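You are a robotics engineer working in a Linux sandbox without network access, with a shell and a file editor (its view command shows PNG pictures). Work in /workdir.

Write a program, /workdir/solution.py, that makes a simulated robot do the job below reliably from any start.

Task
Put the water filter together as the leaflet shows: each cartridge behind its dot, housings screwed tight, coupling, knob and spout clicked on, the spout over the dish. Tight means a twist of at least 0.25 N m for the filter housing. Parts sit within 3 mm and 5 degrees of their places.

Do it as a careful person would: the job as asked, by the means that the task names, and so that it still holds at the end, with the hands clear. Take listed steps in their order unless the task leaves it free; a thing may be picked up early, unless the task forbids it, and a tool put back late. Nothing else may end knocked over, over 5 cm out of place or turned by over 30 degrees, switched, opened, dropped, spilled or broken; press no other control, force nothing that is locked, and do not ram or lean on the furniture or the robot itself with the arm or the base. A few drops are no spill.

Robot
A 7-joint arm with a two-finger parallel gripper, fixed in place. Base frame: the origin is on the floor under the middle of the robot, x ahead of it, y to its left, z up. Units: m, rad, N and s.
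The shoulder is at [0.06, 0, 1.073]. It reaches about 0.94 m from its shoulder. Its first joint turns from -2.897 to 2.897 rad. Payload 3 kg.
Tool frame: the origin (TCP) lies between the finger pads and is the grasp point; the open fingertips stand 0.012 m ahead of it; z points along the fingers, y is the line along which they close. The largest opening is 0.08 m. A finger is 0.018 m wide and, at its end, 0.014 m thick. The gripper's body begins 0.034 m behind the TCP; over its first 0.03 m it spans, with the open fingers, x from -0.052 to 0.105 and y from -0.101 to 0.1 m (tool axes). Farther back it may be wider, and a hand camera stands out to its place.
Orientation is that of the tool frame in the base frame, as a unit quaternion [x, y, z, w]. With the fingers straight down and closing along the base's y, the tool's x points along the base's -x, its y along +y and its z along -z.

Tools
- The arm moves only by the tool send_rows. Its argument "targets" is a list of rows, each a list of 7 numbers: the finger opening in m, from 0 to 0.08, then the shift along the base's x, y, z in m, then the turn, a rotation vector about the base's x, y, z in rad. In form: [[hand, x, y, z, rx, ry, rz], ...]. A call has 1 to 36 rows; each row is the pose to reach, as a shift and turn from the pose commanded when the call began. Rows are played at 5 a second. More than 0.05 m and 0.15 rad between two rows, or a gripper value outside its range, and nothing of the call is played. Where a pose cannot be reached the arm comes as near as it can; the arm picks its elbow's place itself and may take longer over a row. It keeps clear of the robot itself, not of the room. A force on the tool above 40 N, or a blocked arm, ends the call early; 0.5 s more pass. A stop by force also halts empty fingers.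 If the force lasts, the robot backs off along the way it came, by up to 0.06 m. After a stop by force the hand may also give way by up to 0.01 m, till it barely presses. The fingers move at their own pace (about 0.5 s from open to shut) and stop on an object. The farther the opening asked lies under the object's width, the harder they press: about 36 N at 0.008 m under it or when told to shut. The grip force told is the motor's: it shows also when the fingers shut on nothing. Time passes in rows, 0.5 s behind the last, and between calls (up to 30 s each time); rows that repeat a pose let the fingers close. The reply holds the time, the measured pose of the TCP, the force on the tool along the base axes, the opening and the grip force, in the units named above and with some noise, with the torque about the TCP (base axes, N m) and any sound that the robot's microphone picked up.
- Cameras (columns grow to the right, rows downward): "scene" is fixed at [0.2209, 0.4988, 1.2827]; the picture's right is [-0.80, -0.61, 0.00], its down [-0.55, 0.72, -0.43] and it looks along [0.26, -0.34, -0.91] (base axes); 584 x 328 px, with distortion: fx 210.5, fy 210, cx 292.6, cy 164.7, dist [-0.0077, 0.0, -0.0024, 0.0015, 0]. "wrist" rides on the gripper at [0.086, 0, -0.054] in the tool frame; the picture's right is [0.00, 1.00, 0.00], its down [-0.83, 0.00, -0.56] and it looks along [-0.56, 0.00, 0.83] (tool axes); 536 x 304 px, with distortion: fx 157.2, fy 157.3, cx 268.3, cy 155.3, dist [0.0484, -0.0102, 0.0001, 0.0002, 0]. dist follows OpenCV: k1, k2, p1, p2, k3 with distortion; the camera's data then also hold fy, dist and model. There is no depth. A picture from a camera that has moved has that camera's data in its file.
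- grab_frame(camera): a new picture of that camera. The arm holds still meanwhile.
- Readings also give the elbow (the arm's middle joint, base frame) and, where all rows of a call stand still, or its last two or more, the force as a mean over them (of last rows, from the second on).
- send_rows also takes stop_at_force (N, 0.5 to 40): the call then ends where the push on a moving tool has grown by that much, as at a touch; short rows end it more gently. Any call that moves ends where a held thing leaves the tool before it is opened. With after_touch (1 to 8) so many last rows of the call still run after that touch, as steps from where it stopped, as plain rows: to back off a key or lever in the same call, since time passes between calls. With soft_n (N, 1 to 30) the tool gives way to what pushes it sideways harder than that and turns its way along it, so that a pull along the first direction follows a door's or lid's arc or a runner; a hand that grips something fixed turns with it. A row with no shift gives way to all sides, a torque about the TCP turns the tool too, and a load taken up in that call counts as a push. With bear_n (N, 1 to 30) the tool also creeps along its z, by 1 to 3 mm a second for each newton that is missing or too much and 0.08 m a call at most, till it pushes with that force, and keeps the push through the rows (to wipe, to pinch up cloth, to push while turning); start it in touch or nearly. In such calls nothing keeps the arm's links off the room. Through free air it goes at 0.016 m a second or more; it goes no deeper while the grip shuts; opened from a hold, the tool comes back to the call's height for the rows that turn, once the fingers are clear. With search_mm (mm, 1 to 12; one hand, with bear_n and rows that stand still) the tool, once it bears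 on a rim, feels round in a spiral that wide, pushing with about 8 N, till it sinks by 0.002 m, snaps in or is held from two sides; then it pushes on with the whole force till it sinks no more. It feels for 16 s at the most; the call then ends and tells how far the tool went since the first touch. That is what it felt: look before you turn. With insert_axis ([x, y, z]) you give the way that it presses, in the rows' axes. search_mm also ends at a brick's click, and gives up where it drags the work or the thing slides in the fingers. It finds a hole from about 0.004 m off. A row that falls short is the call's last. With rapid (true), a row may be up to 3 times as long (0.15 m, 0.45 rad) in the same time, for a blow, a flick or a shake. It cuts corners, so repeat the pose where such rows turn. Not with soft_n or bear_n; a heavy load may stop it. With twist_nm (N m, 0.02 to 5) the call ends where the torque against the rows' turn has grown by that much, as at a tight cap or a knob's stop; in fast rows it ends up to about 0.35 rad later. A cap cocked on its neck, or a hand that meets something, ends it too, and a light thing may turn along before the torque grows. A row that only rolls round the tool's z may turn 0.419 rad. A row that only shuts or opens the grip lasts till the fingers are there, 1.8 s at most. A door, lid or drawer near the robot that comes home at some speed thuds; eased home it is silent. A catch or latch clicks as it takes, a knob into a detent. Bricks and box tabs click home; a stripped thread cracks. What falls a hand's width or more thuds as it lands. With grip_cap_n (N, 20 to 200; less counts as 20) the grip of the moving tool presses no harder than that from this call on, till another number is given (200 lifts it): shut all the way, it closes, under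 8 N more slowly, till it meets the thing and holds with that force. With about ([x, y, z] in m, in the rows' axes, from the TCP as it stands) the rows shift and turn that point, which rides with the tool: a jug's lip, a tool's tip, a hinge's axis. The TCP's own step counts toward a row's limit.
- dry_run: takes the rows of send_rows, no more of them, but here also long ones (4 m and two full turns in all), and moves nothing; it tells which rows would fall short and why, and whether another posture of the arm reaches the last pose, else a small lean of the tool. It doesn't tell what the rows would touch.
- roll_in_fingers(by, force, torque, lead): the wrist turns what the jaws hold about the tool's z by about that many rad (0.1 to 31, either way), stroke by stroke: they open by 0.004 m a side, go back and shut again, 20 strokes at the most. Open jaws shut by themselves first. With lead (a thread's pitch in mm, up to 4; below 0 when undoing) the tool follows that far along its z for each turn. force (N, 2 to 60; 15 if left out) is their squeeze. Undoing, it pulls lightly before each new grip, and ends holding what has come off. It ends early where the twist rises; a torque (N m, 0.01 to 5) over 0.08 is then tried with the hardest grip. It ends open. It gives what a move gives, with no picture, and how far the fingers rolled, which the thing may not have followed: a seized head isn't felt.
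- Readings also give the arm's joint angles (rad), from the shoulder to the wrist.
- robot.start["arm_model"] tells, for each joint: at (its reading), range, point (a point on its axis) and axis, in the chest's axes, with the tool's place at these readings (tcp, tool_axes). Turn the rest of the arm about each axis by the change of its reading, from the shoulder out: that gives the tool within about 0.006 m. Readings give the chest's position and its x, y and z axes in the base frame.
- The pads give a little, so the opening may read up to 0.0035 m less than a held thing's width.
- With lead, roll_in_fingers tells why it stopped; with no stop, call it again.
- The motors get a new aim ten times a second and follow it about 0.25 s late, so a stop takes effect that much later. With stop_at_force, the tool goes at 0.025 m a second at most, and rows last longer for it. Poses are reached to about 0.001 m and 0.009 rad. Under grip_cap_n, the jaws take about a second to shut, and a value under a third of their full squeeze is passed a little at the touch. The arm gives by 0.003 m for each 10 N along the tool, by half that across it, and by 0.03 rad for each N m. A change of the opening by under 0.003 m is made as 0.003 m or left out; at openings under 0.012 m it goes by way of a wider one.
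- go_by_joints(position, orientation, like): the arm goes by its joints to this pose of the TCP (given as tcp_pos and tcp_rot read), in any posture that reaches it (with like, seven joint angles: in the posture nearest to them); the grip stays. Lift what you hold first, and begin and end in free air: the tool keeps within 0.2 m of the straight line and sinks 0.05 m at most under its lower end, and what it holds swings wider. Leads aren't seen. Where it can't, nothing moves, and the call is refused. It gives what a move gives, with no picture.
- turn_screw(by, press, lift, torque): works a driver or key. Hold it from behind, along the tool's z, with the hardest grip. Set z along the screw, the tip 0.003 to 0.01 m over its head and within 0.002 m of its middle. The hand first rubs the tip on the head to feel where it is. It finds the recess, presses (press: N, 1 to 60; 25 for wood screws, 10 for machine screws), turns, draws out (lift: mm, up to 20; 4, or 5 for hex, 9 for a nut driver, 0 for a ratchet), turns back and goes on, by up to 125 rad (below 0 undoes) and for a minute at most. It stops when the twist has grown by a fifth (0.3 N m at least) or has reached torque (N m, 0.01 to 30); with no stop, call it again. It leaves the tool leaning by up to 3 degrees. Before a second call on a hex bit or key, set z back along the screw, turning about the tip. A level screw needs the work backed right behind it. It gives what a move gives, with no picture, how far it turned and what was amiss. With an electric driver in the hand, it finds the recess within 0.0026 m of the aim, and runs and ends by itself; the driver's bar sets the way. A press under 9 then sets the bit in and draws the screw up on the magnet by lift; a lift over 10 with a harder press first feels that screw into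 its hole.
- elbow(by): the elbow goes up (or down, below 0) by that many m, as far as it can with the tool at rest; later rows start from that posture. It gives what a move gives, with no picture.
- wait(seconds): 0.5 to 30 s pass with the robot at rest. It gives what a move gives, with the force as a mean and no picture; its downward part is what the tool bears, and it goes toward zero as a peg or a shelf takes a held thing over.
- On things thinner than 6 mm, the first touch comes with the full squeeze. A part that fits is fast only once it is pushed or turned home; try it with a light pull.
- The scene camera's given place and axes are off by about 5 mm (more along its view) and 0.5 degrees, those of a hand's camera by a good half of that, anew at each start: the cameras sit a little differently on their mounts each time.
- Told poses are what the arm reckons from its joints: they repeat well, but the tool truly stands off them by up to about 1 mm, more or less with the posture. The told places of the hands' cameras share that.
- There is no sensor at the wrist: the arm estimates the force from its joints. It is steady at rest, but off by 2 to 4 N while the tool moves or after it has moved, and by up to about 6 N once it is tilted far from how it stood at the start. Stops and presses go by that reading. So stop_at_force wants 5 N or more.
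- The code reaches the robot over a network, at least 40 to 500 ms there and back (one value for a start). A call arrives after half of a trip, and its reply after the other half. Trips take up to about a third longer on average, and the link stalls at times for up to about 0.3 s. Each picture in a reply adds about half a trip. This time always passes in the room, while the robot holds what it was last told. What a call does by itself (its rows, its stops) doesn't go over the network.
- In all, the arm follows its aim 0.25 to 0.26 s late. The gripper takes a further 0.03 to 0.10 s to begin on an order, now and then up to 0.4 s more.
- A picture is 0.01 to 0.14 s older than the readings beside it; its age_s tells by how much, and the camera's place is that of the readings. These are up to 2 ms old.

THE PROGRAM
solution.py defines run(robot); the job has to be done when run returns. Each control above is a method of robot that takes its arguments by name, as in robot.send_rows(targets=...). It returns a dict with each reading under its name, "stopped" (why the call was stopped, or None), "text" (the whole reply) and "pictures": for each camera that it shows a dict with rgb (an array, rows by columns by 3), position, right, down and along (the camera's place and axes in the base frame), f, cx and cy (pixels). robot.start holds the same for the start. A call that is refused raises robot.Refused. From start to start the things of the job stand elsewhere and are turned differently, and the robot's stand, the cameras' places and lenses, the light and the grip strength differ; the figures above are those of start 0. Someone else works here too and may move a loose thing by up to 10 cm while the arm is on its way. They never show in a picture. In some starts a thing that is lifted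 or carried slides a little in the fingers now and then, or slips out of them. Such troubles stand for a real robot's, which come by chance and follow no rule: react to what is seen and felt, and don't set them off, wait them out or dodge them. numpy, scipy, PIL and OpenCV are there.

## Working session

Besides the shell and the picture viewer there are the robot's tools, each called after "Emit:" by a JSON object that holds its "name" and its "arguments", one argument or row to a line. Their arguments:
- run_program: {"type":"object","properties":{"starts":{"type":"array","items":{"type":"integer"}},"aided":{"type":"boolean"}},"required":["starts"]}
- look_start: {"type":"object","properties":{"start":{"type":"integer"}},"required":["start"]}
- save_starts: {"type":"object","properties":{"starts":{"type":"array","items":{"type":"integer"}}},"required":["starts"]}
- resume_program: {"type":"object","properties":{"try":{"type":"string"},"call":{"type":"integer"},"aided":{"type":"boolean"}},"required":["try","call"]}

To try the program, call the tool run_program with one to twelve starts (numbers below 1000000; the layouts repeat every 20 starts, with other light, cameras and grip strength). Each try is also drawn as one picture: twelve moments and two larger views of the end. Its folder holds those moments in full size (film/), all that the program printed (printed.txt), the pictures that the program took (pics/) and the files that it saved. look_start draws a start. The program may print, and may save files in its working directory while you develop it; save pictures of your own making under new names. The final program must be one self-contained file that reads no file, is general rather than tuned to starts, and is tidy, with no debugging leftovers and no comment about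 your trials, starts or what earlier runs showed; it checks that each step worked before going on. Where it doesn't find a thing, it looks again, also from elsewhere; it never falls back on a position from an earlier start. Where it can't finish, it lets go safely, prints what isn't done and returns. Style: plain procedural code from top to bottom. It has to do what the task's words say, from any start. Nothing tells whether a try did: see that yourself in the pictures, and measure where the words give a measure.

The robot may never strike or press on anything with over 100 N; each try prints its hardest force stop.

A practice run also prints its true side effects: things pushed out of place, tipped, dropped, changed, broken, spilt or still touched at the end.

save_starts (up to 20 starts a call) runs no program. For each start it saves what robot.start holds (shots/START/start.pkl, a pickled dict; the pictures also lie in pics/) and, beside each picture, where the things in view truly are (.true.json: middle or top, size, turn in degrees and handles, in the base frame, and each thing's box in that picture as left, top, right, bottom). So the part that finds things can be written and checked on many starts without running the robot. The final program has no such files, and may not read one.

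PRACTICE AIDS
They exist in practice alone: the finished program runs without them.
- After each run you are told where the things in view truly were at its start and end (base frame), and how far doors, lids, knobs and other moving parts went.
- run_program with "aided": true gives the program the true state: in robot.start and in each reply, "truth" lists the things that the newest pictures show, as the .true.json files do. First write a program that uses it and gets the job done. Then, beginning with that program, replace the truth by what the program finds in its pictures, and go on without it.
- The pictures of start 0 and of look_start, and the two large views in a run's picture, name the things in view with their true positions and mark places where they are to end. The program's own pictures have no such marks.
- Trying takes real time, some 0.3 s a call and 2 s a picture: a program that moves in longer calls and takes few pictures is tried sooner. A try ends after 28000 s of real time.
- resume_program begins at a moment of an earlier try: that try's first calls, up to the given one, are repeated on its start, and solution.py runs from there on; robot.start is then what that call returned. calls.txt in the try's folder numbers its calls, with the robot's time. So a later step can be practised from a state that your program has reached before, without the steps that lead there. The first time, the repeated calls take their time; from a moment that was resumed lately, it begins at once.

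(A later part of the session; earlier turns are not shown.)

View /workdir/v/a.png

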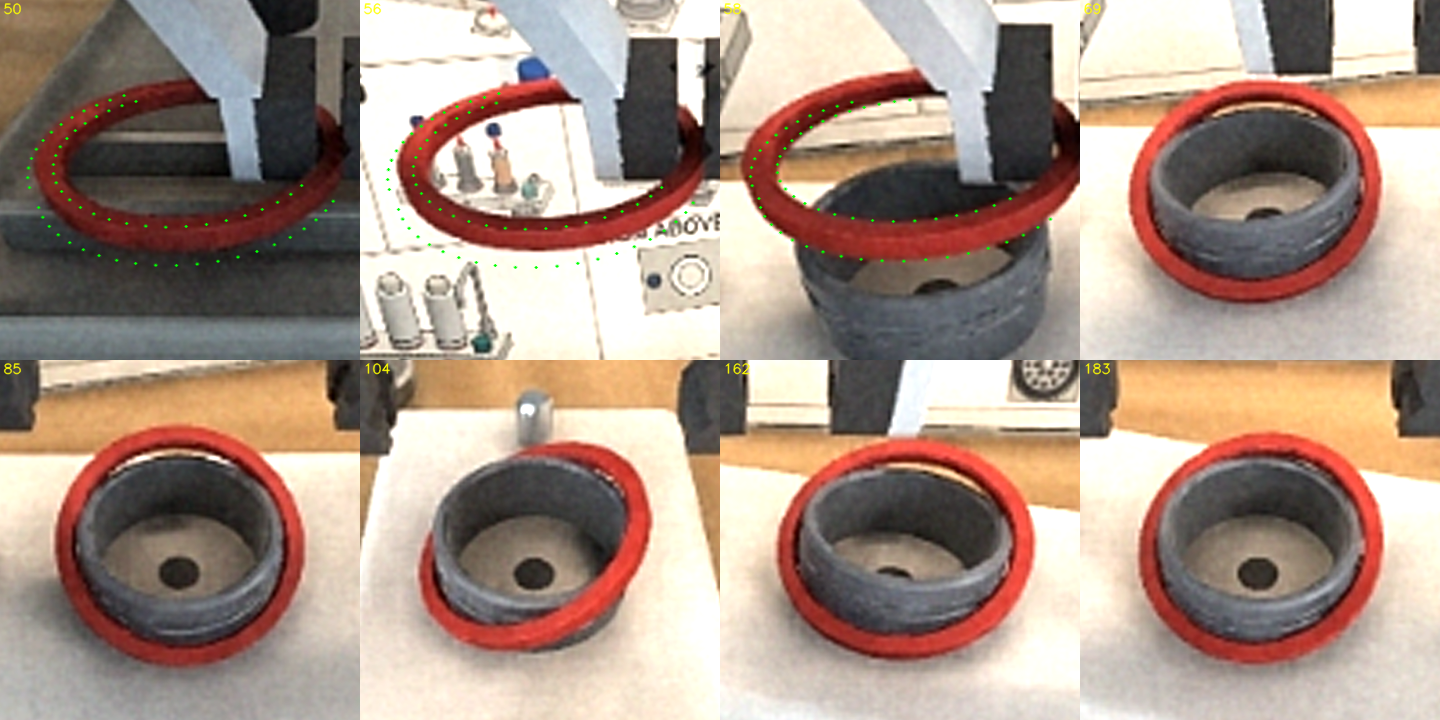

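```bash
cd /workdir; wc -l src/*.py; cat build.sh; cat src/a_arm.py src/b_shapes.py
```

```text
  191 src/a_arm.py
  178 src/b_shapes.py
  306 src/c_vision.py
  219 src/d_move.py
  201 src/e_track.py
  431 src/f_job.py
   44 src/z_dev.py
 1570 total
#!/bin/bash
cd /workdir; cat src/[a-f]_*.py src/z_dev.py $1 > solution.py; python -m py_compile solution.py
import math

import cv2
import numpy as np
from scipy.spatial.transform import Rotation

TABLE = 0.72
UP = np.array([0.0, 0.0, 1.0])
MM = 0.001

ARM = {}


# ---------------------------------------------------------------- geometry

def unit(v):
    return v / np.maximum(np.linalg.norm(v, axis=-1, keepdims=True), 1e-12)


def turn(vector):
    return Rotation.from_rotvec(vector).as_matrix()


def turn_of(matrix):
    return Rotation.from_matrix(matrix).as_rotvec()


def heading(angle):
    return np.array([math.cos(angle), math.sin(angle), 0.0])


def wrap(angle):
    return (angle + math.pi) % (2 * math.pi) - math.pi


def tool_down(yaw, lean=0.0):
    """Fingers down and the hand camera facing along yaw; lean swings the fingertips that way."""
    return turn(UP * yaw) @ turn([0.0, -lean, 0.0]) @ np.diag([-1.0, 1.0, -1.0])


def circle(radius, count):
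    angles = np.arange(count) * 2 * math.pi / count
    return radius * np.stack([np.cos(angles), np.sin(angles), 0 * angles], 1)


# ---------------------------------------------------------------- the arm's kinematics and room to move

HAND_BOXES = MM * np.array([
    [[-32, -50, -105], [32, 50, -34]],
    [[-25, -104, -125], [25, 104, -34]],
    [[-32, -102, -148], [32, 0, -100]],
    [[-52, -26, -80], [-25, 26, -34]],
    [[64, -17, -80], [107, 17, -33]],
    [[30, -7, -100], [70, 7, -58]]])
FINGERTIP = 0.0143
WRIST_RADIUS = 0.045
MAST = np.array([[-0.18, 0.18, 0.74], [-0.18, 0.18, 1.6]])


def learn_arm(start):
    model = start["arm_model"]
    axes = np.array(start["chest axes"]).T
    chest = np.array(start["chest position"])
    ARM["at"] = np.array(model["at"])
    ARM["low"], ARM["high"] = np.array(model["range"]).T
    ARM["point"] = np.array(model["point"]) @ axes.T + chest
    ARM["axis"] = unit(np.array(model["axis"]) @ axes.T)
    ARM["tcp"] = axes @ model["tcp"] + chest
    ARM["tool"] = Rotation.from_matrix(axes @ np.array(model["tool_axes"]).T).as_matrix()


def chain(q):
    """Joint points, joint axes, TCP and tool axes for each row of joint angles."""
    rot = np.tile(np.eye(3), (len(q), 1, 1))
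    shift = np.zeros((len(q), 3))
    points, axes = [], []
    for i in range(7):
        points.append(rot @ ARM["point"][i] + shift)
        axes.append(rot @ ARM["axis"][i])
        step = turn(axes[i] * (q[:, i:i + 1] - ARM["at"][i]))
        rot = step @ rot
        shift = np.einsum("nij,nj->ni", step, shift - points[i]) + points[i]
    return np.stack(points, 1), np.stack(axes, 1), rot @ ARM["tcp"] + shift, rot @ ARM["tool"]


def solve_joints(q, pos, rot, rounds):
    """Joint angles near q that reach the poses, and which of them do."""
    q = q.copy()
    for _ in range(rounds + 1):
        points, axes, tcp, tool = chain(q)
        miss = np.hstack([pos - tcp, 0.3 * turn_of(rot @ tool.transpose(0, 2, 1))])
        jac = np.concatenate([np.cross(axes, tcp[:, None] - points), 0.3 * axes], 2)
        room = np.minimum(q - ARM["low"], ARM["high"] - q)
        ease = np.clip(room / 0.3, 0.02, 1.0)[:, :, None]
        gram = jac.transpose(0, 2, 1) @ (ease * jac) + 2e-5 * np.eye(6)
        step = ((ease * jac) @ np.linalg.solve(gram, miss[:, :, None]))[:, :, 0]
        step /= np.maximum(1.0, np.abs(step).max(1, keepdims=True) / 0.35)
        q = np.clip(q + step, ARM["low"] + 0.02, ARM["high"] - 0.02)
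    return q, np.linalg.norm(miss, axis=1) < 0.001


def postures(pos, rot):
    """Various postures for each pose: the joint angles and the index of the pose that they reach."""
    swings = [(0.0, 0.0)] + [(side * s, lift) for side in (1, -1)
                             for s, lift in ((0.5, -0.3), (0.5, 0.4), (1.1, -0.5), (1.1, 0.6), (1.6, 1.0), (1.6, -1.0))]
    index = np.repeat(np.arange(len(pos)), len(swings))
    swing, lift = np.tile(swings, (len(pos), 1)).T
    pos, rot = pos[index], rot[index]
    bearing = np.arctan2(pos[:, 1], pos[:, 0] - ARM["point"][0, 0])
    yaw = np.arctan2(-rot[:, 0, 1], rot[:, 1, 1])
    middle = (ARM["low"][6] + ARM["high"][6]) / 2
    roll = wrap(bearing - yaw - middle) + middle
    one = np.ones(len(pos))
    seeds = np.stack([bearing + swing, lift, -swing, 2.5 * one, lift * swing * 0.6, 0.8 * one, roll], 1)
    q, good = solve_joints(np.clip(seeds, ARM["low"] + 0.2, ARM["high"] - 0.2), pos, rot, 24)
    return q[good], index[good]


def segment_distance(points, a, b):
    """Distances (n, m) from points (m, 3) or (n, m, 3) to n segments."""
    along = (b - a)[:, None]
    rel = points - a[:, None]
    part = np.clip((rel * along).sum(2) / (along * along).sum(2), 0.0, 1.0)
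    return np.linalg.norm(rel - part[:, :, None] * along, axis=2)


def finger_boxes(opening):
    half = opening / 2
    boxes = [[[-0.0095, half, -0.012], [0.0095, half + 0.015, FINGERTIP]],
             [[-0.011, half, -0.034], [0.011, half + 0.026, -0.012]]]
    return np.array(boxes + [[[lo[0], -hi[1], lo[2]], [hi[0], -lo[1], hi[2]]] for lo, hi in boxes])


def hand_room(pos, rot, cloud, boxes):
    """The gap between the hand, at each of the poses, and the cloud (x, y, z, radius) or the table."""
    gaps = np.full(len(pos), 0.1)
    for i in range(len(pos)):
        local = (cloud[:, :3] - pos[i]) @ rot[i]
        near = (np.abs(local[:, :2]).max(1) < 0.15) & (local[:, 2] < 0.22)
        if near.any():
            local = local[near]
            out = np.maximum(boxes[:, None, 0] - local, local - boxes[:, None, 1])
            gap = np.linalg.norm(np.maximum(out, 0.0), axis=2) + np.minimum(out.max(2), 0.0)
            side = np.hypot(local[:, 0], local[:, 1]) - WRIST_RADIUS
            wrist = np.hypot(np.maximum(side, 0.0), np.maximum(local[:, 2] + 0.095, 0.0))
            gaps[i] = (np.minimum(gap.min(0), wrist) - cloud[near, 3]).min()
    slope = rot[:, None, 2]
    lowest = pos[:, 2] + np.minimum(HAND_BOXES[:, 0] * slope, HAND_BOXES[:, 1] * slope).sum(2).min(1)
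    return np.minimum(gaps, lowest - TABLE - 0.008)


def arm_room(q, cloud):
    """For each posture, the gap from the forearm and wrist to the cloud, and from the arm to the robot itself."""
    points, axes, tcp, tool = chain(q)
    wrist, side, fore = points[:, 5], axes[:, 5], axes[:, 4]
    links = [(wrist - 0.01 * side, wrist + 0.08 * side, 0.053),
             (wrist, tcp - 0.21 * tool[:, :, 2], 0.05),
             (wrist + 0.085 * side, wrist + 0.06 * side - 0.19 * fore, 0.04),
             (wrist - 0.22 * fore, points[:, 3], 0.06)]
    tall = cloud[cloud[:, 2] > TABLE + 0.1]
    room = np.full(len(q), 0.1)
    for a, b, radius in links:
        if len(tall):
            room = np.minimum(room, (segment_distance(tall[None, :, :3], a, b) - tall[:, 3]).min(1) - radius)
    knobs = MM * np.array([[86, 0, -56, 28], [0, 80, -58, 30], [0, -80, -58, 30], [0, 80, -100, 30], [0, -75, -120, 34],
                           [0, 0, -60, 45], [0, 0, -140, 46], [0, 0, -210, 50], [0, 0, -270, 48]])
    balls = np.concatenate([tcp[:, None] + np.einsum("nij,kj->nki", tool, knobs[:, :3]),
                            np.stack([wrist, wrist + 0.08 * side, wrist + 0.07 * side - 0.1 * fore], 1)], 1)
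    radii = np.r_[knobs[:, 3], 0.053, 0.053, 0.04]
    shoulder = points[:, 0]
    body = [(shoulder - 0.33 * UP, shoulder - 0.24 * UP, 0.075), (shoulder - 0.24 * UP, shoulder, 0.062),
            (shoulder - 0.075 * axes[:, 1], shoulder + 0.075 * axes[:, 1], 0.06),
            (shoulder - 0.08 * axes[:, 1], shoulder - 0.14 * UP, 0.055),
            (shoulder + 0.08 * axes[:, 1], shoulder + 0.14 * axes[:, 2], 0.055)]
    own = np.full(len(q), 0.1)
    for a, b, radius in body:
        own = np.minimum(own, (segment_distance(balls, a, b) - radii).min(1) - radius)
    elbow = np.stack([points[:, 2], points[:, 3] + 0.06 * axes[:, 3], points[:, 3] - 0.06 * axes[:, 3]], 1)
    own = np.minimum(own, segment_distance(elbow, MAST[:1], MAST[1:]).min(1) - 0.09)
    return room, own


def posture_cost(q, cloud):
    room, own = arm_room(q, cloud)
    limit = np.minimum(q - ARM["low"], ARM["high"] - q)
    return (gap_cost(room - 0.004) + 0.6 * gap_cost(own - 0.012)
            + 8 * (np.maximum(0.25 - limit, 0.0) ** 2).sum(1) * 4 + 0.3 * q[:, 4] ** 2 + 0.1 * q[:, 2] ** 2)


def gap_cost(gap):
    return (np.maximum(0.022 - gap, 0.0) / 0.012) ** 3


# ---------------------------------------------------------------- what the things look like (mm, from the middle of the foot)
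# A tube is (x, y, foot, top, outer radius, inner radius, rounding of the top, edges that show); the letters stand for
# the outer top rim, the inner top rim, the rim of the foot and the sides. A wire is (points, radius); a box is
# (low corner, high corner).

def path(corners, step):
    """Points about step apart along the straight lines between the corners."""
    corners = np.array(corners, float)
    legs = [np.linspace(a, b, 2 + int(np.linalg.norm(b - a) / step))[:-1] for a, b in zip(corners, corners[1:])]
    return np.vstack(legs + [corners[-1]])


def loop(points):
    return np.vstack([points, points[:1]])


NECKS = [np.array([0.0, y, 30.0]) * MM for y in (80, 0, -80)]
NIPPLE = np.array([0.0, 130, 30.0]) * MM
STEM = np.array([-22, -141, 30.0]) * MM
SOCKET = np.array([25.0, -141, 30.0]) * MM
SEAT = np.array([-78.0, -141, 8.0]) * MM
DOTS = [circle(7.4, 16)[:, [2, 0, 1]] + [-45.3, y, 16.0] for y in (80, 0, -80)]
SPOUT_BENDS = [[0, 0, 44], [0, 0, 141], [-9.3, 0, 159], [-27, 0, 167.6], [-86.5, 0, 167.6], [-99.6, 0, 160],
               [-104, 0, 148], [-104, 0, 130]]
TRAY_RIMS = [[[123 * s, -110, 10], [123 * s, 110, 10]] for s in (1, -1)] + [[[-110, 123 * s, 10], [110, 123 * s, 10]] for s in (1, -1)]
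CARTRIDGE = {"tubes": [(0, 0, 0, 7.5, 17.5, 0, 0, "b"), (0, 0, 7.5, 83.5, 17.5, 0, 0, "bs"),
                       (0, 0, 83.5, 90.7, 17.8, 0, 0, "tb"), (0, 0, 90.7, 102, 6.9, 0, 2, "ts")]}
SHAPES = {
    "base": {"tubes": [(0, y, 30, 47, 21.95, 18.95, 0, "tibs") for y in (80, 0, -80)]
             + [(0, y, 29.8, 30, 4.85, 0, 0, "t") for y in (80, 0, -80)]
             + [(25, -141, 30, 47, 13.1, 8.1, 0, "ti"), (-22, -141, 30, 43, 4.9, 0, 0, ""),
                (0, 130, 30, 43, 4, 0, 0, ""), (-78, -141, 8, 13.4, 31.9, 28.6, 0, "")],
             "boxes": [([-44.5, -174, 0], [44.5, 144, 29.5]), ([-110, -173, 0], [-45, -109, 7.5])],
             "wires": [(loop(dot), 0.0) for dot in DOTS]},
    "dish": {"tubes": [(0, 0, 1.5, 17.7, 27.8, 25.3, 0, "tibs"), (0, 0, 3, 14, 25.3, 19.7, 0, "i"), (0, 0, 0, 3, 19.7, 0, 0, "t")]},
    "grille": {"tubes": [(0, 0, 3, 8, 24, 0, 1.4, "t"), (0, 0, 1, 3, 23.8, 0, 0, "b"), (0, 0, 7.9, 8, 2, 0, 0, "t")]},
    "knob": {"tubes": [(0, 0, 2, 24, 16, 0, 2.3, "ts"), (0, 0, 0, 2, 15.7, 0, 0, "b")]},
    "coupling": {"tubes": [(0, 0, 0, 21.5, 9.9, 0, 1, "bs"), (0, 0, 22.1, 27.8, 7.3, 3, 0, "tib")]},
    "seal": {"tubes": [(0, 0, 0, 4, 26.9, 22.9, 0.3, "tib")]},
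    "sediment": CARTRIDGE, "carbon": CARTRIDGE, "ceramic": CARTRIDGE,
    "cap": {"tubes": [(0, 0, 2, 18, 14, 0, 2.1, "ts"), (0, 0, 0, 2, 13.7, 0, 0, "b")]},
    "housing": {"tubes": [(0, 0, 113.7, 133, 17.6, 0, 3.5, "tbs")], "glass": [(0, 0, 0, 107, 26.4, 0, 0, "bs")]},
    "spout": {"tubes": [(0, 0, 0, 16, 6.3, 0, 0, "b"), (0, 0, 16, 36, 11.9, 0, 3, "tbs"), (0, 0, 42.4, 43.4, 7.9, 0, 0, "b")],
              "wires": [(path(SPOUT_BENDS, 5), 6.0)]},
    "tray": {"wires": [(path(rim, 10), 1.5) for rim in TRAY_RIMS]},
    "leaflet": {"wires": [(path([[0.58 * z, -225, z], [0.58 * z, 225, z]], 20), 4.0) for z in range(5, 276, 18)]},
}

# Spots that have a telling colour.
CARTRIDGE_TOP = ("white", circle(12.5, 8) + 90.7 * UP)
PAINT = {"dish": ("dark", circle(22, 8) + 14 * UP), "grille": ("holes", np.vstack([np.zeros((6, 3)), circle(9.3, 19), circle(18, 29)]) + 8 * UP),
        
         "knob": ("teal", circle(9, 8) + 24 * UP), "coupling": ("bluer", circle(5.5, 8) + 27 * UP),
         "seal": ("red", circle(25, 12) + 3.5 * UP), "cap": ("blue", circle(9, 8) + 18 * UP),
         "sediment": CARTRIDGE_TOP, "carbon": CARTRIDGE_TOP, "ceramic": CARTRIDGE_TOP,
         "housing": ("white", circle(10, 8) + 133 * UP), "spout": ("grey", path(SPOUT_BENDS[3:5], 8)),
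         "base": ("white", np.array([[x, y, 30] for x in (-33, 33) for y in (-120, -40, 40, 120)]))}

# How the parts are laid out on their trays: where to look first.
LAYOUT = {"small tray": {"dish": (-15, 60, 0), "grille": (-15, -60, 8), "knob": (63, -75, 0), "coupling": (63, 75, 0),
                         "cap 1": (-91, 70, 0), "cap 2": (-91, 0, 0), "cap 3": (-91, -70, 0), "spout": (104, 0, 1)},
          "big tray": {"seal 1": (-85, 85, 8), "seal 2": (-85, 0, 8), "seal 3": (-85, -85, 8),
                       "carbon": (-5, 80, 0), "ceramic": (-5, 0, 0), "sediment": (-5, -80, 0),
                       "housing 1": (75, -85, 0), "housing 2": (75, 0, 0), "housing 3": (75, 85, 0)}}
TRAY_FLOOR = 0.004

# What tells the trays and the base from afar: the height of a level, and colours at spots on it.
MARKS = {
    "small tray": (16, [("blue", circle(6, 4) + [-91, y, 0]) for y in (70, 0, -70)]
                   + [("teal", circle(8, 4) + [63, -75, 0]), ("dark", circle(20, 6) + [-15, 60, 0]),
                      ("grey", path([[-55, -95, 0], [-55, 95, 0]], 30))]),
    "big tray": (14, [("red", circle(25, 10) + [-85, y, 0]) for y in (85, 0, -85)]
                 + [("grey", np.array([[-85, y, 0] for y in (85, 0, -85)])),
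                    ("grey", path([[-45, -112, 0], [110, -112, 0]], 30)), ("grey", path([[-45, 112, 0], [110, 112, 0]], 30))]),
    "base": (34, [("dark", circle(19, 8) + [0, y, 0]) for y in (80, 0, -80)]
             + [("white", path([[-34, -160, 0], [-34, 130, 0]], 30)), ("white", np.array([[0, y, 0] for y in (-115, -40, 40, 115)])),
                ("white", circle(10, 4) + [-76, -141, 0]), ("dark", path([[-70, -70, 0], [-70, 140, 0]], 30))]),
}


def make_thing(kind, pos, rot=None):
    return {"kind": kind, "pos": np.array(pos, float), "rot": np.eye(3) if rot is None else rot}


def shape_of(thing):
    return thing.get("shape") or SHAPES[thing["kind"]]


def place_in(thing, local):
    return thing["pos"] + local @ thing["rot"].T


def yaw_of(thing):
    return math.atan2(thing["rot"][1, 0], thing["rot"][0, 0])


def cloud_of(thing):
    """Balls (x, y, z, radius) that cover the thing's surface."""
    shape = shape_of(thing)
    balls = []
    for x, y, foot, top, radius, *_ in shape.get("tubes", []) + shape.get("glass", []):
        for z in np.linspace(top, foot, 1 + int((top - foot) // 14)):
            rim = circle(radius, max(4, int(radius * 0.7))) + [x, y, z]
            balls.append(np.c_[rim, np.zeros(len(rim))])
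    for points, radius in shape.get("wires", []):
        if radius:
            balls.append(np.c_[points, np.full(len(points), radius)])
    for low, high in shape.get("boxes", []):
        x, y = np.meshgrid(*[np.linspace(low[i], high[i], 2 + int((high[i] - low[i]) // 16)) for i in (0, 1)])
        balls.append(np.c_[x.ravel(), y.ravel(), np.full(x.size, high[2]), np.zeros(x.size)])
    balls = np.vstack(balls) * MM
    return np.c_[place_in(thing, balls[:, :3]), balls[:, 3]]


def outline(thing, eye):
    """Points on the edges that the thing shows from eye, and the directions in which those edges run."""
    shape = shape_of(thing)
    eye = (eye - thing["pos"]) @ thing["rot"] / MM
    points, ways = [], []
    for x, y, foot, top, outer, inner, fillet, edges in shape.get("tubes", []) + shape.get("glass", []):
        for letter, radius, z, rounding in (("t", outer, top, fillet), ("i", inner, top, 0), ("b", outer, foot, 0)):
            if letter in edges:
                ring = circle(1.0, int(10 + 1.7 * radius))
                way = np.cross(UP, ring)
                rim = ring * (radius - rounding) + [x, y, z - rounding]
                normal = unit(np.cross(way, rim - eye))
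                normal *= np.sign((normal * (ring + UP)).sum(1, keepdims=True))
                shows = (rounding == 0) | ((normal[:, 2] > -0.05) & ((normal * ring).sum(1) > -0.05))
                points.append((rim + rounding * normal)[shows])
                ways.append(way[shows])
        if "s" in edges:
            bearing = math.atan2(eye[1] - y, eye[0] - x)
            spread = math.acos(min(1.0, outer / math.hypot(eye[0] - x, eye[1] - y)))
            heights = np.linspace(foot + 1.5, top - fillet - 1.0, 3 + int((top - foot) // 4))
            for angle in (bearing + spread, bearing - spread):
                points.append(heading(angle) * outer + [x, y, 0] + np.outer(heights, UP))
                ways.append(np.tile(UP, (len(heights), 1)))
    for line, radius in shape.get("wires", []):
        middle, way = (line[1:] + line[:-1]) / 2, unit(line[1:] - line[:-1])
        side = unit(np.cross(way, middle - eye))
        for sign in (1, -1) if radius else (0,):
            points.append(middle + sign * radius * side)
            ways.append(way)
    return place_in(thing, np.vstack(points) * MM), np.vstack(ways) @ thing["rot"].T


def through_boxes(start, way, boxes):
    """Whether the rays from start to start + way pass through any of the boxes."""
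    way = np.where(np.abs(way) < 1e-9, 1e-9, way)
    a, b = (boxes[:, None, 0] - start) / way, (boxes[:, None, 1] - start) / way
    return (np.maximum(np.minimum(a, b).max(2), 0.0) < np.minimum(np.maximum(a, b).min(2), 1.0)).any(0)


def covered(points, eye, thing, margin):
    """Which points the thing, grown by margin (mm), hides from eye."""
    shape = shape_of(thing)
    start = (points - thing["pos"]) @ thing["rot"] / MM
    way = (eye - points) @ thing["rot"] / MM
    hidden = np.zeros(len(points), bool)
    rise = np.where(np.abs(way[:, 2]) < 1e-6, 1e-6, way[:, 2])
    flat = way[:, :2]
    for x, y, foot, top, outer, inner, fillet, _ in shape.get("tubes", []):
        top -= fillet * (margin < 0)
        ends = np.sort(np.stack([foot - margin - start[:, 2], top + margin - start[:, 2]]) / rise, 0).clip(0.0, 1.0)
        rel = start[:, :2] - [x, y]
        closest = np.clip(-(rel * flat).sum(1) / np.maximum((flat * flat).sum(1), 1e-9), ends[0], ends[1])
        radii = np.linalg.norm(rel + np.stack([closest, ends[0], ends[1]])[:, :, None] * flat, axis=2)
        if top - foot + 2 * margin > 0:
            hidden |= (ends[1] > ends[0]) & (radii[0] < outer + margin) & (radii.max(0) > inner - margin * (inner > 0))
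    if "boxes" in shape:
        hidden |= through_boxes(start, way, np.array(shape["boxes"], float))
    if margin > 0:
        for line, radius in shape.get("wires", []):
            if radius:
                hidden |= segment_distance(line[None], start, start + way).min(1) < radius + margin + 0.5
    return hidden
```

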